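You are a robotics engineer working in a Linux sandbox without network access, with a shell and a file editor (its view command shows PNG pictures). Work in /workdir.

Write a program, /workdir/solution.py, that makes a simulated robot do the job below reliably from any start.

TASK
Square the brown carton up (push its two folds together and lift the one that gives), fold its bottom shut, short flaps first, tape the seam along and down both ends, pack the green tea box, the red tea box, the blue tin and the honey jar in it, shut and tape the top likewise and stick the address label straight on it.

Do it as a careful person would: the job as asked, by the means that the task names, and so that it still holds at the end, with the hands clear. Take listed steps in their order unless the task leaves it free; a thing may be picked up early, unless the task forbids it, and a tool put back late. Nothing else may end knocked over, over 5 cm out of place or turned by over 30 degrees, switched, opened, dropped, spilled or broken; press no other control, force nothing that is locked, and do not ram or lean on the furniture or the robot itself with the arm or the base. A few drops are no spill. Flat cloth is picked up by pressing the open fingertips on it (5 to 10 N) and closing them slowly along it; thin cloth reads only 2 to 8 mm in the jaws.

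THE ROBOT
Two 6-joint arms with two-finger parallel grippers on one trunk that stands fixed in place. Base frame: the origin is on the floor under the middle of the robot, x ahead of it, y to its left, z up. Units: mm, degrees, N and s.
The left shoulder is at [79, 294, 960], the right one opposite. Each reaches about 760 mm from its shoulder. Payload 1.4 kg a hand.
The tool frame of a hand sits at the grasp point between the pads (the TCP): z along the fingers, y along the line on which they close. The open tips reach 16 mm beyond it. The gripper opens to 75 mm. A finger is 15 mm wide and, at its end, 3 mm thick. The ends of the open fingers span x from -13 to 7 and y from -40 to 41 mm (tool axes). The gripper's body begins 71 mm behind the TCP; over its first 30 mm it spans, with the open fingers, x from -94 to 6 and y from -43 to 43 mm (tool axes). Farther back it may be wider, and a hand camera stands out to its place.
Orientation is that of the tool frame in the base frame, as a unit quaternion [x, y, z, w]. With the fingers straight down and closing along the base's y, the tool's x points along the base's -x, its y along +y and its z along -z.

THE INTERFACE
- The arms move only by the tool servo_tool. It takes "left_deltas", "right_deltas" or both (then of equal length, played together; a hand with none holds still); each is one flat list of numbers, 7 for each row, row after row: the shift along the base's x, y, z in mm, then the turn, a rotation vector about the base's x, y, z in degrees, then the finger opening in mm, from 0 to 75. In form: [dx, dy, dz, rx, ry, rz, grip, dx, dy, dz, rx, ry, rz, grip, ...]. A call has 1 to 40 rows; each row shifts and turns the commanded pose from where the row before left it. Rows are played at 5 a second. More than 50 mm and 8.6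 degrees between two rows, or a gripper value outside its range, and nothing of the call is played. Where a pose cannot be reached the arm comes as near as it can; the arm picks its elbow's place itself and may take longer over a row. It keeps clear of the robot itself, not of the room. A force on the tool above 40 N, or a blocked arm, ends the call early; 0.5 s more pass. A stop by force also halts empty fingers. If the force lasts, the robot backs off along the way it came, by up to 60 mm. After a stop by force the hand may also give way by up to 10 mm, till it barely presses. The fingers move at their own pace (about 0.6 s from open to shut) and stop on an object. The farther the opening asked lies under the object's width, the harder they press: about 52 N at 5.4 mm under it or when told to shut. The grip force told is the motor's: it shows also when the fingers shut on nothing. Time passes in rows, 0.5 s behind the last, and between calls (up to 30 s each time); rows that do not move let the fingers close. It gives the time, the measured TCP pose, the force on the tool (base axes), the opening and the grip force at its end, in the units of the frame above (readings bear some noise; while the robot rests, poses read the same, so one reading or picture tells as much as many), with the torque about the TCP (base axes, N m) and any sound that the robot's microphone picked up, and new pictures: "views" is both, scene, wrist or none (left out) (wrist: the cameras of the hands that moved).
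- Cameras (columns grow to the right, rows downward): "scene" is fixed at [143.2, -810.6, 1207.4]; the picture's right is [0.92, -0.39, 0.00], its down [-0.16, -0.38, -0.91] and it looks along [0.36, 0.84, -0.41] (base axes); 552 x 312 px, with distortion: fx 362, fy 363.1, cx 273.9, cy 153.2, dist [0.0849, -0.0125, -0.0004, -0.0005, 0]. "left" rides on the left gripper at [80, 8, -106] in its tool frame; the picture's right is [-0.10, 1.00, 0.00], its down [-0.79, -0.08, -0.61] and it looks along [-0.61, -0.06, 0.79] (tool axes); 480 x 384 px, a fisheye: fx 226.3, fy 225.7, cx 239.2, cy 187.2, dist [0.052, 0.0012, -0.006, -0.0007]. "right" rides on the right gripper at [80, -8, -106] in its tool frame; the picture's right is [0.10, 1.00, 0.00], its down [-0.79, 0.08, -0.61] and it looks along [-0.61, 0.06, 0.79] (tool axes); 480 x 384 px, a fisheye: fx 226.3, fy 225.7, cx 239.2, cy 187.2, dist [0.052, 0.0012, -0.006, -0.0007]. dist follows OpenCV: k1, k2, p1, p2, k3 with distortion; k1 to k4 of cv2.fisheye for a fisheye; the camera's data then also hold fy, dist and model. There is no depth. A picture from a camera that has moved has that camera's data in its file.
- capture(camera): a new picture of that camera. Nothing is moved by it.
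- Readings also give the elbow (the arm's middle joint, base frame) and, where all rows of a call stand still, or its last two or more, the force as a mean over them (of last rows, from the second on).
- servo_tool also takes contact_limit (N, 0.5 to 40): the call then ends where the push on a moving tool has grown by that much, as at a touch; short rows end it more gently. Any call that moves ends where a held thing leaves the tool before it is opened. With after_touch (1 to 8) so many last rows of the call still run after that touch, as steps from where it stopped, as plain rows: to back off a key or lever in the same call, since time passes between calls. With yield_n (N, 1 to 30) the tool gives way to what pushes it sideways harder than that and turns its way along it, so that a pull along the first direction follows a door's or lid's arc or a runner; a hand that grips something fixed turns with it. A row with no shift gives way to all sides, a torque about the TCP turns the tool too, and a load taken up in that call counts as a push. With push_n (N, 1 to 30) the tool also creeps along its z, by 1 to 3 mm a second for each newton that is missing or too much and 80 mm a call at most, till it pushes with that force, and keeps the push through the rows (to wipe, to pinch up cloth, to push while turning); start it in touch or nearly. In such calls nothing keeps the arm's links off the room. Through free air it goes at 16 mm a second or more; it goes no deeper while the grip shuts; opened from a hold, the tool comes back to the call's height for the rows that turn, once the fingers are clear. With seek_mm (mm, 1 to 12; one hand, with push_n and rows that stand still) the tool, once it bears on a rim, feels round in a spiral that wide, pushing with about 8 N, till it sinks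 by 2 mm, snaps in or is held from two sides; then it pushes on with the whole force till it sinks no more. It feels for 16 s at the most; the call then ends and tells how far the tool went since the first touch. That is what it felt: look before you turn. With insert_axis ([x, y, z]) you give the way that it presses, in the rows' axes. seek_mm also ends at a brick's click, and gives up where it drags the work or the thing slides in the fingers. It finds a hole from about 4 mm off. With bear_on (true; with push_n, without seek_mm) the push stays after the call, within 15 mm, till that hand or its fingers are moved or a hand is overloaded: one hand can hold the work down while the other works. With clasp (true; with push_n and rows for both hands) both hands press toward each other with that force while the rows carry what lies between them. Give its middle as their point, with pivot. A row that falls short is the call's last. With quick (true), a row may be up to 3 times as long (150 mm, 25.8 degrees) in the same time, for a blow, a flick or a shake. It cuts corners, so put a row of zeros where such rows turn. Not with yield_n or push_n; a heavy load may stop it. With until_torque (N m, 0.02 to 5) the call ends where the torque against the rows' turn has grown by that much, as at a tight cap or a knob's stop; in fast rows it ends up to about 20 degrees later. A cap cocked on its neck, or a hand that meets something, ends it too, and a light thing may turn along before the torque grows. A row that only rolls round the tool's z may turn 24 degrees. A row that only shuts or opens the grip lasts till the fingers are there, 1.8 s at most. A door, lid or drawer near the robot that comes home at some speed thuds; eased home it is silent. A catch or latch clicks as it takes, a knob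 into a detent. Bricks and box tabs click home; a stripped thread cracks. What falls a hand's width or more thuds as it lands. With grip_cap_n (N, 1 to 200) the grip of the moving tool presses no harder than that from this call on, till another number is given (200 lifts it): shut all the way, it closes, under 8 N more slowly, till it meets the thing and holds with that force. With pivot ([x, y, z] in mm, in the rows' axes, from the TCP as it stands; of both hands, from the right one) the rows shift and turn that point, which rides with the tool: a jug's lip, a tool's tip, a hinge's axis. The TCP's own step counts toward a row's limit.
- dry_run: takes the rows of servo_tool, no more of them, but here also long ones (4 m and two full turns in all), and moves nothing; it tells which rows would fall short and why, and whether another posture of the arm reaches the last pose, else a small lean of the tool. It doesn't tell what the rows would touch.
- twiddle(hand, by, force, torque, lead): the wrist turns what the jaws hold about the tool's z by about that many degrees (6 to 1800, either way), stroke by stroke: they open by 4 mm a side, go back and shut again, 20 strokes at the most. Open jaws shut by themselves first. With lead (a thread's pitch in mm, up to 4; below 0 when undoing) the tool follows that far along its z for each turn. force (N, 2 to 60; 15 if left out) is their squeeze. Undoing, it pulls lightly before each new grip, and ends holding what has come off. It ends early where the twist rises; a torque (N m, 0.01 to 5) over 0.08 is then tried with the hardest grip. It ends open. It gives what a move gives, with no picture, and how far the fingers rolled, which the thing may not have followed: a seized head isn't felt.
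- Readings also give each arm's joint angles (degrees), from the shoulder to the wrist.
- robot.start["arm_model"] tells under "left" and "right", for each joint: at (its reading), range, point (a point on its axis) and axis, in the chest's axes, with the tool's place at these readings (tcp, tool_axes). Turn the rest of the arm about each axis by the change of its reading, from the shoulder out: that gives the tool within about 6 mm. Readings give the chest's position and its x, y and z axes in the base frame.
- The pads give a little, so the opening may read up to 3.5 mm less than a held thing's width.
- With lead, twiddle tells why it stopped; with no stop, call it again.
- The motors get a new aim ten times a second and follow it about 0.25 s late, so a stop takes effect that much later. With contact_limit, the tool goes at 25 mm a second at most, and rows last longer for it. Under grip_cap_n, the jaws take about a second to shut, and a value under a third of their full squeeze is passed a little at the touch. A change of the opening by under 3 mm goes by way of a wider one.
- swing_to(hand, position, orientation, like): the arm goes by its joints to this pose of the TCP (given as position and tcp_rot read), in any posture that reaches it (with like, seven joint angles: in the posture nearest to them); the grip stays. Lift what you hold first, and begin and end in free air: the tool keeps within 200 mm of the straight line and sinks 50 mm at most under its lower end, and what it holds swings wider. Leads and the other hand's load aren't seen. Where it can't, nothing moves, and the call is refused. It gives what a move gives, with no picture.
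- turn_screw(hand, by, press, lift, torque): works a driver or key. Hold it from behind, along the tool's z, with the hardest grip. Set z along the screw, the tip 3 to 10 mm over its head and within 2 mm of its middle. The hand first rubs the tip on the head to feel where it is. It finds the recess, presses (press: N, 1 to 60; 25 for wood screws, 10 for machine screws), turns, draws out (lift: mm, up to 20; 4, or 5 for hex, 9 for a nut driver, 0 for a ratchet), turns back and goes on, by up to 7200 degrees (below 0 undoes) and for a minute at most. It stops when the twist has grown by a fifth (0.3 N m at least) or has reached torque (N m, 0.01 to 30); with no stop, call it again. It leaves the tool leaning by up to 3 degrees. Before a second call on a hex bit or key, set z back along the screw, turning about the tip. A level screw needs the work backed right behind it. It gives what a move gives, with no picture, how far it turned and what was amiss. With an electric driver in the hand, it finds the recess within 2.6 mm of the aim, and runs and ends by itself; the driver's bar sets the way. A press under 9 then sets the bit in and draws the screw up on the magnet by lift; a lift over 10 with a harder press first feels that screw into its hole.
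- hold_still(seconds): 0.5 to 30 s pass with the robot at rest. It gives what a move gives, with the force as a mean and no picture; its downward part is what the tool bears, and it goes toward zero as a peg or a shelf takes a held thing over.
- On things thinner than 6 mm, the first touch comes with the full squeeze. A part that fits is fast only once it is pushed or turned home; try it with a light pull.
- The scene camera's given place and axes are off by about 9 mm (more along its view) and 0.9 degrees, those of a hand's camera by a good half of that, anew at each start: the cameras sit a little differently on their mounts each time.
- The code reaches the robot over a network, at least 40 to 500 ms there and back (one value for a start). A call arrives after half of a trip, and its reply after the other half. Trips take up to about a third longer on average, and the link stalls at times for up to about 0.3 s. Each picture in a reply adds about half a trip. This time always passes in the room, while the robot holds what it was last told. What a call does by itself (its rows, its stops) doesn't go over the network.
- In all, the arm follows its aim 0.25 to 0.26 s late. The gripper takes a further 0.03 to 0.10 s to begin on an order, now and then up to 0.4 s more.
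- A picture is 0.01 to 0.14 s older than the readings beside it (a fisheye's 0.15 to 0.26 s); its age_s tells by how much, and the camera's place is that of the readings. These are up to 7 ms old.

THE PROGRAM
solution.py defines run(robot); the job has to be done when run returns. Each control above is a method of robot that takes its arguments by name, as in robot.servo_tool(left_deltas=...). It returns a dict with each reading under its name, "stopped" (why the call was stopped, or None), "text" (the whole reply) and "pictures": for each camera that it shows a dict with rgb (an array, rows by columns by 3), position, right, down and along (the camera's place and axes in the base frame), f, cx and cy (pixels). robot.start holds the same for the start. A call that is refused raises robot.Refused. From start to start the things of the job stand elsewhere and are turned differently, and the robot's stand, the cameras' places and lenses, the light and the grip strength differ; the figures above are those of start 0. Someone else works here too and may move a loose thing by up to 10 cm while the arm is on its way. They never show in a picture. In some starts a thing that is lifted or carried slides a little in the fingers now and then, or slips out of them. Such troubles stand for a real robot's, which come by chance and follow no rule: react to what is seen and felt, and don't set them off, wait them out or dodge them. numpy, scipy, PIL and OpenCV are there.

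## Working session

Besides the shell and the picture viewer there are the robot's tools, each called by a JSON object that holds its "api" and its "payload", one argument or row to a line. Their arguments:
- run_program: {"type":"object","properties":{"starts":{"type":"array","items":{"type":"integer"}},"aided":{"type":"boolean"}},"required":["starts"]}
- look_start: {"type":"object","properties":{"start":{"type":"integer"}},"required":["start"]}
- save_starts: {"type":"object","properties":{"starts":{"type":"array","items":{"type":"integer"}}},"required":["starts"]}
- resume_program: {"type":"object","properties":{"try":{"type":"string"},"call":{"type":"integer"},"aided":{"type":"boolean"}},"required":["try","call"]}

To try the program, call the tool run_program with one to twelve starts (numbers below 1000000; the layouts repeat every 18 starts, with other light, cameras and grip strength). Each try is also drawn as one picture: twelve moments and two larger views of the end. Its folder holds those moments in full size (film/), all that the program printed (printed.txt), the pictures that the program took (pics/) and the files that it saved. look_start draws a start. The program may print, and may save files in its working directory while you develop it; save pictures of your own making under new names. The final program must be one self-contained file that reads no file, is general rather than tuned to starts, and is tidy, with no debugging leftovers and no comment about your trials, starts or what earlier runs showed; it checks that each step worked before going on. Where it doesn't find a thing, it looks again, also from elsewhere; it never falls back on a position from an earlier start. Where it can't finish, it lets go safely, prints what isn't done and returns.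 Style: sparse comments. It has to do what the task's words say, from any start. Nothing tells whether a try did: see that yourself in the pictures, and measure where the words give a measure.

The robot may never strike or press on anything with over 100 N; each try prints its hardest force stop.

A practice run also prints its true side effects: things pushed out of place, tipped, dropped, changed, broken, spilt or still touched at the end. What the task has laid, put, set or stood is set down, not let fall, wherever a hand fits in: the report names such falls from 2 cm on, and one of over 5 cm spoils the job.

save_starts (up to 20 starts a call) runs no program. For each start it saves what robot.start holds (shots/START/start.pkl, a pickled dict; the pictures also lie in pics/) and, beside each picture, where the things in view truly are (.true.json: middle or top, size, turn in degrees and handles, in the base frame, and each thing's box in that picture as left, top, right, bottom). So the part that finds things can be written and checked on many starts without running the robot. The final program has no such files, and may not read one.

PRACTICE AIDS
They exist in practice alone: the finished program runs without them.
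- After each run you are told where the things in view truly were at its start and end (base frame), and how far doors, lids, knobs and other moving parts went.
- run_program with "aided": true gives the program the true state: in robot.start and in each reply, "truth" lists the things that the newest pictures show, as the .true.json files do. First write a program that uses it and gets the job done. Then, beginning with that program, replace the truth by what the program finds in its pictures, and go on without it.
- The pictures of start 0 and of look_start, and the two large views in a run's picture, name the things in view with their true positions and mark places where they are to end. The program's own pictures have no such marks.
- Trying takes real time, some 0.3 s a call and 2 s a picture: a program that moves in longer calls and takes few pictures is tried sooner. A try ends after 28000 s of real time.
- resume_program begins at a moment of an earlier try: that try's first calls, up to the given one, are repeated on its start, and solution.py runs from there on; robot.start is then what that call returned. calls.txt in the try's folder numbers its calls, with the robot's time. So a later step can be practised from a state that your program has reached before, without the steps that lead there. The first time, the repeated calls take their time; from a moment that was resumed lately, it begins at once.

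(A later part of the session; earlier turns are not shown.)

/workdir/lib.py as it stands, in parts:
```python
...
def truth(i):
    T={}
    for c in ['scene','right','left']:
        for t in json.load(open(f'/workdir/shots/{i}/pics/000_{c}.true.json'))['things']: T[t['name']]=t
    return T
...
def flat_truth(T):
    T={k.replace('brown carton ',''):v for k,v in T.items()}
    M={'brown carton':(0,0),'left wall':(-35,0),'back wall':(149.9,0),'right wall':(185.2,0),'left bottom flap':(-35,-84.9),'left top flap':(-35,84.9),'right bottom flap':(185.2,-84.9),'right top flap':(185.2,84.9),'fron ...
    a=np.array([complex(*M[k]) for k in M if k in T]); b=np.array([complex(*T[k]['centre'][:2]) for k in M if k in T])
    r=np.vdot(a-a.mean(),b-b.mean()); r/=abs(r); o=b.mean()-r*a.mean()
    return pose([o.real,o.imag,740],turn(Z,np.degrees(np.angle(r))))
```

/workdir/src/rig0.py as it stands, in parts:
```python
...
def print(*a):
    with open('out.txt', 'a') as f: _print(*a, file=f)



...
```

View /workdir/v/a.png

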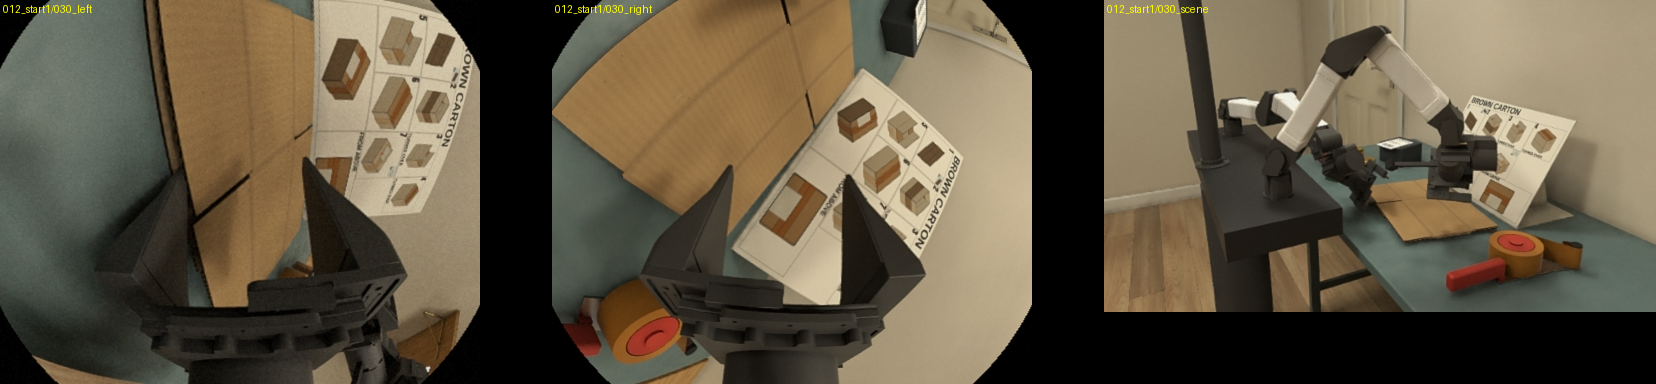

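```bash
cd /workdir && ls && cat src/kin.py src/cam.py src/rig0.py && cat exp/e1.py && cat lib.py
```

```text
__pycache__
cal.pkl
cal1.py
cal2.py
exp
last
lib.py
mk
mont.py
pics
pv
runs
shots
solution.py
src
start0
v
import numpy as np
import cv2
from scipy.spatial.transform import Rotation as Rot

HANDS = ('left', 'right')
SIDE = {'left': 1.0, 'right': -1.0}
X, Y, Z = np.eye(3)


def unit(v):
    v = np.asarray(v, float)
    return v / np.linalg.norm(v)


def turn(axis, deg):
    return Rot.from_rotvec(unit(axis) * np.radians(deg)).as_matrix()


def rotvec(R):
    return Rot.from_matrix(R).as_rotvec(degrees=True)


def from_rotvec(v):
    return Rot.from_rotvec(v, degrees=True).as_matrix()


def pose(p=(0, 0, 0), R=np.eye(3)):
    T = np.eye(4)
    T[:3, :3], T[:3, 3] = R, p
    return T


def inv(T):
    return pose(-T[:3, :3].T @ T[:3, 3], T[:3, :3].T)


def at(T, p):
    return np.asarray(p, float) @ T[:3, :3].T + T[:3, 3]


def axes(z, x):
    """Tool axes: fingers along z, camera side as near to x as may be."""
    z = unit(z)
    x = unit(np.asarray(x, float) - z * np.dot(x, z))
    return np.column_stack([x, np.cross(z, x), z])


def wrap(a, period=360.0):
    return (a + period / 2) % period - period / 2


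def chain(hand, q):
    """Tool pose, and each joint's point and axis, at the six joint angles."""
    s = SIDE[hand]
    R = turn(Z, -s * q[0])
    p1 = np.array([60.0, 300.0 * s, 960.0])
    p2 = p1 + 20.0 * R[:, 0]
    p3 = p2 + 264.0 * (R @ turn(Y, q[1]))[:, 2]
    p4 = p3 + 252.2 * (R @ turn(Y, q[1] + q[2] - 13.76))[:, 2]
    R4 = R @ turn(Y, q[1] + q[2] + q[3])
    p5 = p4 + 74.0 * R4[:, 2]
    R5 = R4 @ turn(X, -s * (q[4] - 90.0))
    R6 = R5 @ turn(Z, -s * q[5])
    tool = pose(p5 + R6 @ [44.0, 0.0, 166.2], R6)
    return (tool, np.array([p1, p2, p3, p4, p5, p5]),
            np.array([-s * Z, R[:, 1], R[:, 1], R[:, 1], -s * R4[:, 0], -s * R5[:, 2]]))


LOW = np.array([-148.0, -88.0, 20.0, -88.0, 2.0, -118.0])
HIGH = np.array([173.0, 118.0, 175.0, 88.0, 178.0, 118.0])


def joints(hand, T):
    """Joint angles for a tool pose and their least margin in degrees (below 0: out of reach)."""
    s = SIDE[hand]
    w = at(T, [-44.0, 0.0, -166.2]) - [60.0, 300.0 * s, 960.0]
    az = np.degrees(np.arctan2(w[1], w[0]))
    M = turn(Z, -az) @ T[:3, :3]
    pitch = np.degrees(np.arctan2(M[0, 2], M[2, 2]))
    pitch += 360.0 * (pitch < -45.0)
    side = np.degrees(np.arcsin(np.clip(-M[1, 2], -1, 1)))
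    roll = np.degrees(np.arctan2(M[1, 0], M[1, 1]))
    r = np.hypot(w[0], w[1]) - 20.0 - 74.0 * np.sin(np.radians(pitch))
    h = w[2] - 74.0 * np.cos(np.radians(pitch))
    c = (r * r + h * h - 264.0 ** 2 - 252.2 ** 2) / (2 * 264.0 * 252.2)
    bend = np.arccos(np.clip(c, -1, 1))
    q2 = np.degrees(np.arctan2(r, h) - np.arctan2(252.2 * np.sin(bend), 264.0 + 252.2 * np.cos(bend)))
    q3 = np.degrees(bend) + 13.76
    q = np.array([-s * az, q2, q3, pitch - q2 - q3, 90.0 - s * side, -s * roll])
    return q, min(np.min(q - LOW), np.min(HIGH - q)) - 100.0 * max(0.0, c - 1.0)


class View:
    """One picture with its lens; T is the camera's pose in the base frame."""

    def __init__(self, pic, T=None):
        self.rgb = np.asarray(pic['rgb'], np.uint8)
        self.f = np.array([pic['f'], pic.get('fy', pic['f'])], float)
        self.c = np.array([pic['cx'], pic['cy']], float)
        self.k = np.asarray(pic.get('dist', np.zeros(5)), float)
        self.fish = pic.get('model') == 'fisheye'
        R = np.column_stack([pic['right'], pic['down'], pic['along']])
        self.told = pose(pic['position'], Rot.from_matrix(R).as_matrix())
        self.T = self.told if T is None else T

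    def project(self, P, T=None):
        p = at(inv(self.T if T is None else T), P)
        k = self.k
        if self.fish:
            r = np.hypot(p[..., 0], p[..., 1]) + 1e-9
            a = np.minimum(np.arctan2(r, p[..., 2]), 1.6)
            d = p[..., :2] * (a * (1 + k[0] * a ** 2 + k[1] * a ** 4 + k[2] * a ** 6 + k[3] * a ** 8) / r)[..., None]
        else:
            n = p[..., :2] / np.maximum(p[..., 2:], 1.0)
            x, y = n[..., 0], n[..., 1]
            r2 = np.minimum(x * x + y * y, 3.0)
            s = 1 + k[0] * r2 + k[1] * r2 ** 2 + k[4] * r2 ** 3
            d = np.stack([x * s + 2 * k[2] * x * y + k[3] * (r2 + 2 * x * x),
                          y * s + k[2] * (r2 + 2 * y * y) + 2 * k[3] * x * y], -1)
        return d * self.f + self.c

    def rays(self, px):
        px = np.asarray(px, float)
        d = (px - self.c) / self.f
        k = self.k
        rd = np.linalg.norm(d, axis=-1, keepdims=True) + 1e-9
        a = rd.copy()
        for _ in range(8):
            a = rd / (1 + k[0] * a ** 2 + k[1] * a ** 4 + (k[2] * a ** 6 + k[3] * a ** 8 if self.fish else k[4] * a ** 6))
        if not self.fish:
            a = np.arctan(a)
        return np.concatenate([d / rd * np.sin(a), np.cos(a)], -1) @ self.T[:3, :3].T

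    def on_plane(self, px, z):
        r, o = self.rays(px), self.T[:3, 3]
        return o + r * ((z - o[2]) / np.minimum(r[..., 2], -1e-3))[..., None]


import pickle, time
np.set_printoptions(precision=1, suppress=True, linewidth=200)
DOWN = axes(-Z, -X)
KP = np.array([80., 80, 80, 10, 10, 10])
_print = print
def print(*a):
    with open('out.txt', 'a') as f: _print(*a, file=f)



def blend(A, B, t):
    return pose(A[:3, 3] + t * (B[:3, 3] - A[:3, 3]),
                from_rotvec(t * rotvec(B[:3, :3] @ A[:3, :3].T)) @ A[:3, :3])


class Rig:
    def __init__(self, robot, st, res=None):
        cal = pickle.load(open('/workdir/cal.pkl','rb')); self.dq = {h: cal[st,h]['dq'] for h in HANDS}
        self.B = {h: pose([60,300*SIDE[h],900])@pose(cal[st,h]['base'][:3],from_rotvec(cal[st,h]['base'][3:]))@pose([-60,-300*SIDE[h],-900]) for h in HANDS}
        self.off = {h: np.eye(4) for h in HANDS}
        self.robot = robot
        self.now = robot.start
        self.cmd = {h: self.read(h) for h in HANDS}
        self.grip = {h: (0.0 if self.now[h + '_grip_force'] > 5 else float(np.clip(self.now[h + '_opening'],0,75))) for h in HANDS}
        self.truth = {}
        self.log = []
        self.n = 0
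        if res:
            import glob
            with open(glob.glob('/workdir/runs/%03d_*' % res[0])[0] + '/log.pkl', 'rb') as f:
                while True:
                    e = pickle.load(f)
                    for t in e.get('truth', []):
                        self.truth[t['name'].replace('brown carton ', '')] = dict(t, n=e['n'])
                    if e['n'] == res[1]: break
            self.cmd, self.grip, self.n = e['cmd'], e['grip'], e['n']
        self.note(self.now)

    def note(self, r):
        for t in r.get('truth', []):
            self.truth[t['name'].replace('brown carton ', '')] = dict(t, n=self.n)
        e = {k: v for k, v in r.items() if k not in ('text',)}
        e['cmd'] = {h: self.cmd[h].copy() for h in HANDS}
        e['pose'] = {h: self.read(h) for h in HANDS}
        e['grip'] = dict(self.grip)
        e['n'] = self.n
        with open('log.pkl', 'ab') as f:
            pickle.dump(e, f)

    def read(self, h):
        return self.B[h] @ chain(h, np.delete(self.now[h + '_joint angles'], 2) + self.dq[h])[0]

    def q(self, h, T):
        q, m = joints(h, inv(self.B[h]) @ T)
        q = q - self.dq[h]
        return q, min(np.min(q - LOW), np.min(HIGH - q), m + 6)

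    def raw(self, h, T):
        return chain(h, self.q(h, T)[0])[0]

    def loaded(self, h, T, F, point=None, M=(0, 0, 0)):
        q = joints(h, inv(self.B[h]) @ T)[0]
        _, P, A = chain(h, q)
        point = at(inv(self.B[h]), T[:3, 3] if point is None else point)
        tau = (A * (np.cross(point - P, F) / 1000 + M)).sum(1)
        return self.B[h] @ chain(h, q + np.degrees(tau / KP))[0]

    def force(self, h):
        return np.array(self.now[h + '_wrist_force'])

    def capture(self, cam):
        r = self.robot.capture(camera=cam)
        self.n += 1
        self.note(r)
        return r

    def play(self, paths, views='none', **opts):
        n = max(len(p) for p in paths.values())
        for h, path in paths.items():
            m = min(self.q(h, T)[1] for T, g in path)
            if m < 0:
                k = int(np.argmin([self.q(h, T)[1] for T, g in path]))
                print('   !!', h[0], self.q(h, path[k][0])[0].round(), round(m))
        for k in range(0, n, 40):
            args = dict(opts)
            for h, path in paths.items():
                rows = []
                for i in range(k, min(n, k + 40)):
                    T, g = path[min(i, len(path) - 1)]
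                    C, N = self.raw(h, self.cmd[h]), self.raw(h, T)
                    rows += [*(N[:3, 3] - C[:3, 3]), *rotvec(N[:3, :3] @ C[:3, :3].T), g]
                    self.cmd[h], self.grip[h] = T, g
                args[h + '_deltas'] = [float(v) for v in rows]
            self.now = self.robot.servo_tool(views=views if k + 40 >= n else 'none', **args)
            self.n += 1
            odd = [l for l in self.now['text'].split('\n') if not l.startswith(('left_', 'right_', 'time_s', 'chest')) and 'joints allow' not in l]
            if odd or self.now['stopped']:
                print('   #%d' % self.n, [o[:150] for o in odd])
            broke = self.now['stopped'] or any('out of reach' in l for l in odd)
            if broke:
                for h in paths:
                    self.cmd[h] = self.read(h)
            self.note(self.now)
            if broke:
                return False
        return True

    def move(self, step=25.0, spin=6.0, grip=None, rest=0, **kw):
        goals = {h: kw.pop(h) for h in HANDS if h in kw}
        goals = {h: g if isinstance(g, list) else [g] for h, g in goals.items()}
        grips = {h: (grip.get(h, self.grip[h]) if isinstance(grip, dict) else self.grip[h] if grip is None else grip) for h in goals}
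        paths = {h: [] for h in goals}
        last = {h: self.cmd[h] for h in goals}
        for k in range(max(len(g) for g in goals.values())):
            nxt = {h: g[min(k, len(g) - 1)] for h, g in goals.items()}
            n = max(max(np.linalg.norm(nxt[h][:3, 3] - last[h][:3, 3]) / step,
                        np.linalg.norm(rotvec(nxt[h][:3, :3] @ last[h][:3, :3].T)) / spin) for h in goals)
            n = max(1, int(np.ceil(n - 1e-6)))
            for h in goals:
                paths[h] += [(blend(last[h], nxt[h], (i + 1) / n), grips[h]) for i in range(n)]
            last = nxt
        for h in goals:
            paths[h] += [paths[h][-1]] * rest
        return self.play(paths, **kw)

    def fix(self, n=2, **goals):
        for _ in range(n):
            new = {}
            for h, G in goals.items():
                M = self.read(h)
                new[h] = pose(self.cmd[h][:3, 3] + G[:3, 3] - M[:3, 3], G[:3, :3] @ M[:3, :3].T @ self.cmd[h][:3, :3])
            self.move(**new)

    def show(self, tag='', hands=HANDS, things=('brown carton',)):
        s = '#%d t%.0f %s' % (self.n, self.now['time_s'], tag)
        for h in hands:
            s += ' | %s %s e%s F%s o%.0f' % (h[0], self.read(h)[:3, 3].round(), (self.read(h)[:3, 3] - self.cmd[h][:3, 3]).round(), self.force(h).round(), self.now[h + '_opening'])
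        T = {k: t for k, t in self.truth.items() if t['n'] == self.n}
        for k in things:
            if k in T:
                s += ' | %s %s y%s t%s' % (k[-3:], [int(v) for v in T[k]['centre']], T[k].get('yaw'), T[k].get('tilt'))
        if 'brown carton' in things:
            s += ' ' + ' '.join('%s%g' % (''.join(w[0] for w in k.split()[:2]), t['now']) for k, t in sorted(T.items()) if 'now' in t and abs(t['now']) > 0.9 and k not in ('back wall', 'right wall' if 'left wall' in T else ''))
        print(s.replace('. ', ' ').replace('.]', ']').replace('  ', ' ').replace('  ', ' '))


def sd(a): return np.sin(np.radians(a))
def cd(a): return np.cos(np.radians(a))

def run(robot):
    g = Rig(robot, 1, (11, 11))
    def frame():
        c = g.truth['brown carton']
        return pose([c['centre'][0], c['centre'][1], 740], turn(Z, c['yaw']))   # x = u (right), y = v (away)
    C = frame()
    u, v = C[:3, 0], C[:3, 1]
    def L(pu, pw, tilt, out=0, pv=0): return pose(at(C, [pu, pv, pw]), turn(Z, -out) @ turn(v, -tilt) @ axes(-Z, -v))
    tipR = pose([3, 39, -16])
    def tp(): print('    tip', at(inv(frame()), at(g.read('right'), [-3,-39,16])))
    g.move(left=pose([0,0,-50])@g.cmd['left'], right=L(280, 20, -50, 30, -20)@tipR)
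    g.move(right=L(275, -2, -50, 30, -20)@tipR); g.move(right=L(235, -2, -50, 30, -20)@tipR, step=5); g.show(); tp()
    for a in range(3, 36, 4):
        g.move(right=L(85+150*cd(a), 150*sd(a), -50, 30, -20)@tipR, step=5); g.show(a); tp()
    g.move(left=g.cmd['left'], right=g.cmd['right'], views='both'); g.show()
    for a in range(30, -1, -6):
        g.move(right=L(85+150*cd(a), 150*sd(a), -50, 30, -20)@tipR, step=5); g.show(a); tp()
import json,pickle,glob
for f in ('kin','cam'): exec(open(f'/workdir/src/{f}.py').read())
np.set_printoptions(precision=1, suppress=True, linewidth=200)
from PIL import Image
def start(i): return pickle.load(open(f'/workdir/shots/{i}/start.pkl','rb'))
def truth(i):
    T={}
    for c in ['scene','right','left']:
        for t in json.load(open(f'/workdir/shots/{i}/pics/000_{c}.true.json'))['things']: T[t['name']]=t
    return T
def rundir(k):
    if k==-1: return sorted(glob.glob('/workdir/runs/*'))[-1]
    if isinstance(k,tuple): return sorted(glob.glob(f'/workdir/runs/{k[0]:03d}_*start{k[1]}'))[0]
    return sorted(glob.glob(f'/workdir/runs/{int(k):03d}_*'))[0]
def log(k):
    out=[]
    with open(rundir(k)+'/log.pkl','rb') as f:
        while True:
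            try: out.append(pickle.load(f))
            except EOFError: return out
def ortho(v,z,x0,x1,y0,y1,res=2):
    xs=np.arange(x1,x0,-res); ys=np.arange(y1,y0,-res)
    P=np.stack(list(np.meshgrid(xs,ys,indexing='ij'))+[np.full((len(xs),len(ys)),z)],-1).astype(float)
    m=v.project(P).astype(np.float32)
    return cv2.remap(v.rgb,m[...,0],m[...,1],cv2.INTER_LINEAR)
def tile(ims,cols,out='/workdir/v/a.png'):
    h=max(i.shape[0] for i in ims); w=max(i.shape[1] for i in ims)
    W=np.zeros((h*((len(ims)+cols-1)//cols),w*cols,3),np.uint8)
    for k,i in enumerate(ims):
        if i.ndim==2: i=np.dstack([i]*3)
        W[k//cols*h:k//cols*h+i.shape[0],k%cols*w:k%cols*w+i.shape[1]]=i
    Image.fromarray(W).save(out)

def flat_truth(T):
    T={k.replace('brown carton ',''):v for k,v in T.items()}
    M={'brown carton':(0,0),'left wall':(-35,0),'back wall':(149.9,0),'right wall':(185.2,0),'left bottom flap':(-35,-84.9),'left top flap':(-35,84.9),'right bottom flap':(185.2,-84.9),'right top flap':(185.2,84.9),'front bottom flap':(0,-88.8),'front top flap':(0,88.8),'back bottom flap':(149.9,-88.8),'back top flap':(149.9,88.8)}
    a=np.array([complex(*M[k]) for k in M if k in T]); b=np.array([complex(*T[k]['centre'][:2]) for k in M if k in T])
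    r=np.vdot(a-a.mean(),b-b.mean()); r/=abs(r); o=b.mean()-r*a.mean()
    return pose([o.real,o.imag,740],turn(Z,np.degrees(np.angle(r))))
```

View /workdir/start0/pics/000_scene.png

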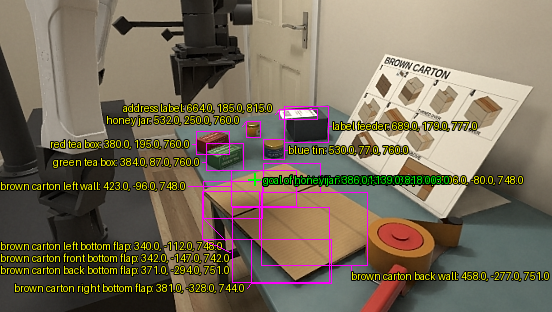

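```bash
cd /workdir && python -c "
from lib import *
T=truth(1)
for k,t in T.items():
    if 'carton' in k or 'gun' in k or 'label' in k or 'honey' in k: print({a:b for a,b in t.items() if a not in('box',)})
for i in range(18):
    T=truth(i); C=flat_truth(T); g=T.get('red tape gun')
    print(i,C[:2,3].round(),round(np.degrees(np.arctan2(C[1,0],C[0,0]))), 'gun',g and (g['centre'][:2],g['yaw']), [ [int(x) for x in T[k]['centre'][:2]] for k in ('green tea box','red tea box','blue tin','honey jar','address label') if k in T])
"
```

```text
{'name': 'brown carton', 'centre': [440.0, -215.0, 742.0], 'size': [220.0, 101.0, 4.0], 'yaw': -95.0, 'tilt': 0, 'foot_top_z': [740.0, 743.0]}
{'name': 'brown carton inside', 'top': [395.0, -211.0, 818.0], 'size': [208.0, 138.0], 'yaw': -95.0}
{'name': 'honey jar', 'centre': [484.0, 183.0, 760.0], 'size': [46.0, 46.0, 41.0], 'yaw': 153.0, 'tilt': 0, 'foot_top_z': [740.0, 781.0]}
{'name': 'address label', 'centre': [583.0, 72.0, 815.0], 'size': [76.0, 114.0, 0.0], 'yaw': -76.0, 'tilt': 0, 'foot_top_z': [814.0, 816.0]}
{'name': 'brown carton left bottom flap', 'centre': [358.0, -173.0, 748.0], 'handles': [[326.0, -195.0, 749.0]], 'moves': 'turns', 'axis': [-0.08, -1.0, 0.03], 'pivot': [396.0, -176.0, 748.0], 'now': 0.0, 'shut_open': [90.0, 0.0]}
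{'name': 'brown carton front bottom flap', 'centre': [351.0, -208.0, 742.0], 'handles': [[324.0, -170.0, 742.0]], 'moves': 'turns', 'axis': [0.08, 1.0, 0.0], 'pivot': [389.0, -211.0, 742.0], 'now': 0.0, 'shut_open': [90.0, 0.0]}
{'name': 'brown carton left wall', 'centre': [443.0, -180.0, 748.0], 'moves': 'turns', 'axis': [-1.0, 0.08, 0.0], 'pivot': [437.0, -255.0, 749.0], 'now': 2.0, 'shut_open': [90.0, 0.0]}
{'name': 'brown carton back bottom flap', 'centre': [339.0, -357.0, 751.0], 'handles': [[307.0, -390.0, 751.0]], 'moves': 'turns', 'axis': [-0.08, -1.0, 0.0], 'pivot': [377.0, -360.0, 751.0], 'now': 0.0, 'shut_open': [90.0, 0.0]}
{'name': 'brown carton left top flap', 'centre': [527.0, -187.0, 748.0], 'handles': [[557.0, -189.0, 748.0]], 'moves': 'turns', 'axis': [0.08, 1.0, -0.03], 'pivot': [489.0, -184.0, 748.0], 'now': 0.0, 'shut_open': [90.0, 0.0]}
{'name': 'brown carton back wall', 'centre': [428.0, -364.0, 751.0], 'moves': 'turns', 'axis': [-1.0, 0.08, 0.0], 'pivot': [419.0, -474.0, 749.0], 'now': 178.0, 'shut_open': [90.0, 0.0]}
{'name': 'brown carton right bottom flap', 'centre': [340.0, -393.0, 744.0], 'handles': [[313.0, -366.0, 744.0]], 'moves': 'turns', 'axis': [0.08, 1.0, -0.03], 'pivot': [378.0, -396.0, 744.0], 'now': -0.0, 'shut_open': [90.0, 0.0]}
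{'name': 'brown carton right wall', 'centre': [425.0, -400.0, 744.0], 'moves': 'turns', 'axis': [-1.0, 0.08, 0.0], 'pivot': [431.0, -325.0, 743.0], 'now': 2.0, 'shut_open': [90.0, 0.0]}
{'name': 'brown carton back top flap', 'centre': [516.0, -372.0, 751.0], 'handles': [[546.0, -374.0, 751.0]], 'moves': 'turns', 'axis': [0.08, 1.0, 0.0], 'pivot': [478.0, -369.0, 751.0], 'now': 0.0, 'shut_open': [90.0, 0.0]}
0 [ 430. -130.] -79 gun None [[384, 87], [380, 195], [530, 77], [532, 250], [664, 185]]
1 [ 440. -215.] -95 gun None [[342, 27], [365, 185], [459, 51], [484, 183], [583, 72]]
2 [ 339. -205.] -90 gun None [[265, 30], [258, 168], [379, 20], [513, -66], [484, 60]]
3 [ 424. -136.] -66 gun None [[374, 121], [573, 281], [476, 160], [478, 323], [615, 108]]
4 [ 288. -143.] -72 gun None [[371, 51], [265, 202], [397, 150], [342, 324], [536, 156]]
5 [439. -55.] -90 gun None [[348, 119], [351, 217], [503, 328], [433, 265], [584, 210]]
6 [ 343. -115.] -94 gun None [[424, 91], [299, 158], [366, 287], [281, 68], [549, 157]]
7 [ 464. -165.] -96 gun None [[321, 76], [412, 26], [512, 135], [525, 8], [659, 46]]
8 [ 441. -114.] -85 gun None [[541, 236], [454, 88], [591, 51], [435, 220], [727, 74]]
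9 [ 372. -291.] -83 gun None [[369, 155], [249, 121], [282, 29], [264, -61], [409, -50]]
10 [ 362. -166.] -84 gun None [[391, 185], [238, 136], [400, 80], [506, 158], [484, 60]]
11 [ 523. -248.] -86 gun None [[635, 121], [513, 134], [452, -45], [406, 113], [583, -39]]
12 [ 327. -201.] -86 gun None [[251, 0], [289, 144], [339, -16], [421, 225], [541, 54]]
13 [520. -68.] -98 gun None [[424, 234], [540, 278], [459, 132], [668, 44], [678, 189]]
14 [ 484. -188.] -91 gun None [[437, 43], [564, 10], [498, 157], [565, 248], [652, 144]]
15 [ 494. -221.] -114 gun None [[336, 21], [351, 187], [473, 202], [436, 17], [617, 64]]
16 [ 465. -233.] -101 gun None [[395, 11], [374, 123], [509, 17], [610, -49], [686, 66]]
17 [ 445. -169.] -72 gun None [[330, 68], [362, 312], [437, 87], [574, 79], [549, 242]]
```

```bash
cd /workdir && ls runs; for r in 007 008 009 010; do echo == $r; cut -c1-200 runs/${r}_*/out.txt | tail -n 22; done; ls runs/010_*
```

```text
002_start8
003_start0
004_start17
005_start10
006_start1
006_start10
006_start14
007_start10
008_start10
009_start10
010_start1
011_start1
012_start1
== 007
#3 t6 above | l [345 -43 786] e[ 3 -1 4] F[0 0 0] o0 | r [ 381 -421 803] e[-2 -1 1] F[-4 3 1] o75 | ton [362, -166, 742] y-84.0 t0 bw178 lw2 rw2
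#4 t8 6 | l [346 -44 765] e[-0 1 3] F[-1 2 0] o0 | r [ 384 -422 782] e[ 0 -1 1] F[-0 0 1] o75 | ton [362, -166, 742] y-84.0 t0 bw178 lw2 rw2
#5 t8 3 | l [349 -45 764] e[ 2 -0 5] F[ 3 -3 -0] o0 | r [ 384 -423 779] e[ 1 -1 1] F[ 0 -0 1] o75 | ton [362, -166, 742] y-84.0 t0 bw178 lw2 rw2
#6 t9 0 | l [347 -45 760] e[1 0 4] F[-0 1 -0] o0 | r [ 384 -422 777] e[ 1 -0 2] F[ 1 -1 0] o75 | ton [362, -166, 742] y-84.0 t0 bw178 lw2 rw2
#7 t10 -3 | l [348 -45 757] e[ 1 -0 4] F[ 1 1 -0] o0 | r [ 385 -423 776] e[ 2 -1 4] F[-0 1 2] o75 | ton [362, -166, 742] y-84.0 t0 bw178 lw2 rw2
#8 t12 262 | l [348 -45 757] e[ 1 -0 4] F[ 1 1 -0] o0 | r [ 385 -413 776] e[ 4 -9 2] F[ 1 -3 2] o75 | ton [362, -166, 742] y-84.0 t0 bw178 lw2 rw2
#9 t14 254 | l [348 -45 757] e[ 1 -0 4] F[ 0 -1 0] o0 | r [ 385 -404 776] e[ 5 -8 2] F[ 0 -4 3] o75 | ton [362, -166, 742] y-84.0 t0 bw178 lw2 rw2
#10 t15 246 | l [348 -45 757] e[ 1 -0 4] F[1 0 1] o0 | r [ 384 -396 775] e[ 5 -8 2] F[ 1 -4 3] o75 | ton [362, -163, 742] y-84.0 t0 bw178 lw2 rw2
#11 t16 238 | l [348 -45 757] e[ 1 -0 4] F[-0 0 0] o0 | r [ 383 -389 776] e[ 4 -8 2] F[ 1 -3 2] o75 | ton [361, -156, 742] y-84.0 t0 bw178 lw2 rw2
#12 t17 230 | l [347 -44 757] e[1 1 4] F[0 0 0] o0 | r [ 383 -385 775] e[ 5 -13 2] F[ 1 -5 2] o75 | ton [361, -153, 742] y-84.0 t0 bw178 lw2 rw2
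#13 t19 222 | l [346 -41 757] e[-0 4 4] F[ 3 -2 -1] o0 | r [ 385 -381 775] e[ 7 -17 1] F[ 2 -5 2] o75 | ton [360, -151, 742] y-83.0 t0 bw178 lw2 rw2
#14 t19 | l [346 -41 757] e[-0 4 4] F[0 0 2] o0 | r [ 384 -382 775] e[ 7 -17 1] F[ 0 -4 4] o75 | ton [360, -151, 742] y-83.0 t0 bw178 lw2 rw2
#15 t21 5 | l [345 -40 757] e[-1 5 4] F[2 1 1] o0 | r [ 382 -380 781] e[ 5 -14 -7] F[ 2 -3 -1] o75 | ton [359, -149, 744] y-84.0 t1 bw178 lw2 rw2
#16 t22 10 | l [345 -40 757] e[-1 5 4] F[1 0 1] o0 | r [ 381 -379 794] e[ 5 -14 -6] F[ 1 -3 -1] o75 | ton [359, -149, 748] y-84.0 t3 bw178 lw2 rw2
#17 t24 15 | l [345 -39 757] e[-1 6 4] F[0 1 1] o0 | r [ 382 -377 808] e[ 6 -15 -5] F[ 2 -4 -2] o75 | ton [359, -148, 752] y-83.0 t5 bw178 lw2 rw2
#18 t25 20 | l [345 -39 757] e[-1 6 4] F[0 2 2] o0 | r [ 382 -375 821] e[ 7 -17 -5] F[ 1 -4 0] o75 | ton [359, -147, 756] y-83.0 t7 bw178 lw2 rw2
#19 t26 25 | l [344 -38 757] e[-2 7 4] F[0 1 2] o0 | r [ 383 -372 831] e[ 8 -18 -7] F[ 1 -4 0] o75 | ton [359, -145, 759] y-83.0 t9 bw178 lw2 rw2
#20 t27 30 | l [344 -36 757] e[-3 9 4] F[1 1 2] o0 | r [ 382 -366 842] e[ 9 -19 -7] F[ 2 -3 -0] o75 | ton [359, -143, 763] y-83.0 t11 bw178 lw2 rw2
#21 t29 35 | l [343 -34 757] e[-3 11 4] F[1 1 1] o0 | r [ 379 -354 855] e[ 6 -14 -5] F[ 2 -3 0] o75 | ton [358, -140, 770] y-83.0 t15 bw178 lw2 rw2
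#22 t30 40 | l [343 -34 757] e[-3 11 4] F[1 2 2] o0 | r [ 380 -348 868] e[ 8 -16 -3] F[ 1 -5 0] o75 | ton [358, -139, 774] y-83.0 t17 bw178 lw2 rw2
#23 t31 45 | l [343 -33 757] e[-3 12 4] F[1 0 1] o0 | r [ 381 -342 878] e[ 11 -19 -2] F[ 1 -3 0] o75 | ton [358, -136, 777] y-83.0 t19 bw178 lw2 rw2
#24 t32 | l [343 -33 757] e[-3 12 4] F[0 1 2] o0 | r [ 381 -342 878] e[ 11 -19 -2] F[ 1 -4 0] o75 | ton [358, -136, 777] y-83.0 t19 bw178 lw2 rw2
== 008
#5 t10 (6, 2) | l [349 -57 755] e[ -9 30 -12] F[-3 7 0] o0 | r [ 378 -398 790] e[ 10 -28 -13] F[ 0 -6 -0] o75 | ton [362, -167, 746] y-84.0 t2 bw178 lw2 rw2
#6 t11 (8, 2) | l [350 -58 754] e[-12 41 -18] F[-2 8 3] o0 | r [ 378 -394 793] e[ 13 -33 -14] F[ 2 -9 -2] o75 | ton [362, -168, 749] y-84.0 t4 bw178 lw2 rw2
#7 t12 (10, 2) | l [351 -65 757] e[-13 45 -23] F[-2 8 -2] o0 | r [ 375 -379 800] e[ 14 -28 -12] F[ 2 -9 -1] o75 | ton [363, -174, 758] y-85.0 t8 bw178 lw2 rw2
#8 t13 (12, 2) | l [358 -78 760] e[ -9 44 -27] F[ 4 2 -3] o0 | r [ 366 -368 807] e[ 9 -25 -10] F[-0 -6 1] o75 | ton [365, -186, 767] y-87.0 t11 bw178 lw2 rw2
#9 t14 (14, 2) | l [359 -75 758] e[-11 58 -37] F[-5 14 -2] o0 | r [ 360 -364 809] e[ 7 -30 -12] F[-2 -5 2] o75 | ton [365, -184, 766] y-88.0 t12 bw178 lw2 rw2
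#10 t16 (16, 2) | l [358 -75 758] e[-13 69 -45] F[-0 11 -5] o0 | r [ 358 -361 812] e[ 7 -35 -15] F[-4 -8 3] o75 | ton [363, -183, 766] y-88.0 t12 bw178 lw2 rw2
   #11 ['stops so far: 1', 'stopped in row 2 (left hand): the arm was blocked (hand on something outside); the commanded pose is now the measured one']
#11 t17 (18, 2) | l [358 -70 754] e[0 0 0] F[ 1 -0 -1] o0 | r [ 357 -365 811] e[0 0 0] F[-2 -1 1] o75 | ton [363, -182, 765] y-88.0 t12 bw178 lw2 rw2
   #12 ['stops so far: 1']
#12 t21 (20, 2) | l [361 -73 757] e[-14 92 -64] F[-4 20 -1] o0 | r [ 354 -354 818] e[ 9 -44 -19] F[ 0 -16 4] o75 | ton [363, -178, 766] y-89.0 t13 bw177 lw2 rw2
   #13 ['stops so far: 2', 'stopped in row 2 (left hand): the arm was blocked (hand on something outside); the commanded pose is now the measured one']
#13 t23 (22, 2) | l [361 -66 754] e[0 0 0] F[0 3 2] o0 | r [ 351 -360 815] e[0 0 0] F[ 0 -1 0] o75 | ton [364, -177, 765] y-90.0 t12 bw177 lw2 rw2
   #14 ['stops so far: 3', 'stopped in row 19 (left hand): the arm was blocked (hand on something outside); the commanded pose is now the measured one']
#14 t28 (24, 2) | l [363 -63 755] e[0 0 0] F[0 2 3] o0 | r [ 346 -355 820] e[0 0 0] F[-0 -1 -0] o75 | ton [364, -173, 766] y-91.0 t13 bw177 lw2 rw2
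   #15 ['stops so far: 4', 'stopped in row 21 (left hand): the arm was blocked (hand on something outside); the commanded pose is now the measured one']
#15 t33 (26, 2) | l [361 -59 754] e[0 0 0] F[-0 1 2] o0 | r [ 342 -350 825] e[0 0 0] F[ 0 -1 -1] o75 | ton [362, -170, 767] y-92.0 t14 bw177 lw2 rw2
   #16 ['stops so far: 5', 'stopped in row 23 (left hand): the arm was blocked (hand on something outside); the commanded pose is now the measured one']
#16 t39 (28, 2) | l [363 -56 755] e[0 0 0] F[-0 2 2] o0 | r [ 341 -345 830] e[0 0 0] F[ 2 -1 -0] o75 | ton [364, -167, 768] y-93.0 t14 bw177 lw2 rw2
   #17 ['stops so far: 6', 'stopped in row 25 (left hand): the arm was blocked (hand on something outside); the commanded pose is now the measured one']
#17 t45 (30, 2) | l [360 -52 755] e[0 0 0] F[-1 1 3] o0 | r [ 345 -341 835] e[0 0 0] F[ 1 -1 -1] o75 | ton [366, -166, 769] y-93.0 t15 bw177 lt0 lw2 rw2
   #18 ['stops so far: 7, the hardest at 40 N', 'stopped in row 26 (left hand): the force on the tool passed its limit at 40 N (the readings are from after the stop); the commanded pose is now the me'
#18 t51 (30, 2) | l [360 -46 755] e[0 0 0] F[-2 2 1] o0 | r [ 344 -340 840] e[0 0 0] F[ 0 -0 1] o75 | ton [372, -166, 771] y-94.0 t15 bw177 lt0 lw2 rw2
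== 009
      tip [244.5  -4.6  10. ] [-79.9   9.3  21.6]
#16 t28 | l [357 1 759] e[ 3 -16 9] F[ 1 -4 0] o0 | r [ 367 -391 756] e[ 0 2 -3] F[ 1 -1 -1] o0 | ton [358, -105, 742] y-91.0 t0 lw2
#18 t30 | l [357 2 758] e[ 4 -15 8] F[ 1 -4 1] o0 | r [ 367 -391 759] e[-1 1 -3] F[-2 -0 -0] o0 | ton [358, -105, 742] y-91.0 t0 lw2
#19 t31 (6, 3, 0) | l [358 -5 760] e[-1 -1 3] F[-1 1 0] o0 | r [ 361 -374 760] e[-0 -5 -3] F[-0 -1 1] o0 | ton [359, -105, 742] y-91.0 t0 lw2
      tip [252.4  -5.3   7.7] [-97.5   3.1   7.3]
#20 t34 (6, 14, 0) | l [363 -32 779] e[-7 6 -8] F[-0 1 -1] o0 | r [ 344 -326 782] e[ 0 -3 -0] F[-0 0 -0] o0 | ton [351, -97, 742] y-95.0 t0 lw2
      tip [201.9 -21.8  32. ] [-68.4   7.2  27.8]
#21 t36 (6, 14, 15) | l [363 -32 779] e[-7 6 -8] F[-2 1 -1] o0 | r [ 343 -326 793] e[-1 -1 -3] F[ 0 -1 0] o0 | ton [351, -97, 742] y-95.0 t0 lw2
      tip [201.3 -22.5  42.4] [-68.4   7.2  27.8]
#22 t38 (6, 3, 0) | l [359 -6 760] e[ 1 -2 3] F[ 1 -0 2] o0 | r [ 360 -366 765] e[-1 3 3] F[-1 1 0] o0 | ton [351, -97, 742] y-95.0 t0 lw2
      tip [243.9  -5.7  13.5] [-96.    4.5   7.8]
#23 t39 | l [363 9 766] e[ 5 -23 16] F[ 3 -6 1] o0 | r [ 323 -376 760] e[ 0 2 -0] F[ 3 -2 -2] o0 | ton [354, -98, 742] y-99.0 t0 lw2
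#25 t41 | l [363 9 766] e[ 5 -22 16] F[-1 -5 4] o0 | r [ 322 -376 760] e[-1 1 -2] F[ 1 -0 -1] o0 | ton [354, -98, 742] y-99.0 t0 lw2
#26 t42 (8, 3, 0) | l [360 2 764] e[-0 -8 7] F[ 0 -3 3] o0 | r [ 320 -359 764] e[-0 -4 -1] F[-2 2 2] o0 | ton [356, -93, 742] y-99.0 t0 lw2
      tip [253.5  -4.6  12.1] [-90.4   5.6  11.5]
#27 t44 (8, 14, 0) | l [362 -14 776] e[-9 8 -9] F[-4 3 1] o0 | r [ 308 -316 785] e[ 0 -3 0] F[-1 -1 -1] o0 | ton [356, -91, 742] y-100.0 t0 lw2
      tip [209.5 -20.3  35.2] [-73.    9.2  24.7]
#28 t46 (8, 14, 15) | l [363 -14 777] e[-9 8 -8] F[-2 1 0] o0 | r [ 308 -314 796] e[-1 -0 -3] F[ 1 -1 -0] o0 | ton [356, -91, 742] y-100.0 t0 lw2
      tip [207.8 -21.1  45.3] [-72.8   9.5  25.4]
#29 t48 (8, 3, 0) | l [363 1 765] e[ 3 -10 8] F[-0 -2 0] o0 | r [ 320 -353 767] e[-0 1 2] F[-2 2 2] o0 | ton [356, -91, 742] y-100.0 t0 lw2
      tip [247.7  -5.1  15.2] [-88.9   9.   13.1]
#30 t49 | l [363 1 765] e[ 3 -10 8] F[ 1 -2 0] o0 | r [ 319 -354 767] e[-0 1 2] F[-1 0 1] o0 | ton [356, -91, 742] y-100.0 t0 lw2
== 010
#16 t34 (5, 20, 10) | l [443 -81 752] e[19 34 30] F[ 1 12 11] o0 | r [ 402 -455 764] e[ 19 -86 -32] F[ -1 -18 -1] o0 | ton [444, -194, 744] y-96.0 t1 lw2
      tip [249.9  -5.2  13. ] [-110.1   -8.5   -2.8]
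   !! reach left 11 (array([35.1, 91.6, 17.1, 68.1, 72.7, 32.2]), np.float64(-2.9349139136356683))
#17 t37 (5, 3, 0) | l [448 -79 750] e[ 16 -21 51] F[-1 2 11] o0 | r [ 403 -460 759] e[ 1 -10 -0] F[-0 -2 0] o0 | ton [444, -194, 743] y-96.0 t0 lw2
      tip [255.2  -3.4   7.8] [-113.3   -4.    -4.3]
   !! reach left 4 (array([33.7, 80.7, 14.9, 76.1, 68.8, 31.8]), np.float64(-5.098110080681801))
#18 t39 | l [452 -43 833] e[-0 25 -1] F[-1 5 2] o74 | r [ 409 -489 815] e[ 3 -31 -9] F[-2 -5 -1] o74 | ton [449, -191, 822] y-95.0 t2 lw2
   !! reach left 15 (array([ 68.5,  51.9,  79.2,  27.7, 128.6, 145.9]), np.float64(-27.913725620456177))
   #19 ['left hand out of reach, approached as far as the arm can: row 13 (row 13: joint 6 at its end (1 is at the shoulder); short by 5.0 mm and 3.0 degrees)']
   !! reach left 5 (array([ 68.5,  54.7,  79.9,  24.2, 128.6, 145.9]), np.float64(-27.940296454733982))
   #20 ['left hand out of reach, approached as far as the arm can: row 1 (row 1: joint 6 at its end (1 is at the shoulder); short by 20.0 mm and 4.0 degrees)']
   !! reach left 5 (array([ 68.5,  54.7,  79.9,  24.2, 128.6, 145.9]), np.float64(-27.940296454733982))
   #21 ['left hand out of reach, approached as far as the arm can: row 1 (row 1: joint 6 at its end (1 is at the shoulder); short by 18.0 mm and 4.0 degrees)']
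   !! reach left 3 (array([ 68.5,  54.7,  79.9,  24.2, 128.6, 145.9]), np.float64(-27.94029645473401))
   #22 ['left hand out of reach, approached as far as the arm can: row 1 (row 1: joint 6 at its end (1 is at the shoulder); short by 11.0 mm and 5.0 degrees)']
   !! reach left 3 (array([ 68.5,  54.7,  79.9,  24.2, 128.6, 145.9]), np.float64(-27.940296454733982))
   #23 ['left hand out of reach, approached as far as the arm can: row 1 (row 1: joint 6 at its end (1 is at the shoulder); short by 11.0 mm and 5.0 degrees)']
#23 t46 | l [ 364 -181 824] e[0 0 0] F[ 1 -0 1] o75 | r [ 408 -464 823] e[ 2 -6 -0] F[ 1 -0 0] o74 | ton [424, -178, 742] y-89.0 t0 lw2
#24 t48 down | l [ 366 -181 807] e[2 1 1] F[-3 3 1] o75 | r [ 408 -464 823] e[ 2 -6 -0] F[ 0 -1 1] o74 | ton [424, -178, 742] y-89.0 t0 lw2
[-13.  -98.9  29. ]
#25 t50 in | l [ 403 -186 807] e[-1 -1 1] F[-2 3 -0] o75 | r [ 408 -464 824] e[ 2 -6 -0] F[ 1 -1 -0] o74 | ton [424, -178, 742] y-89.0 t0 lw2
[-10.8 -61.1  28.8]
calls.txt
film
film.png
log.pkl
out.txt
pics
printed.txt
solution.py
```

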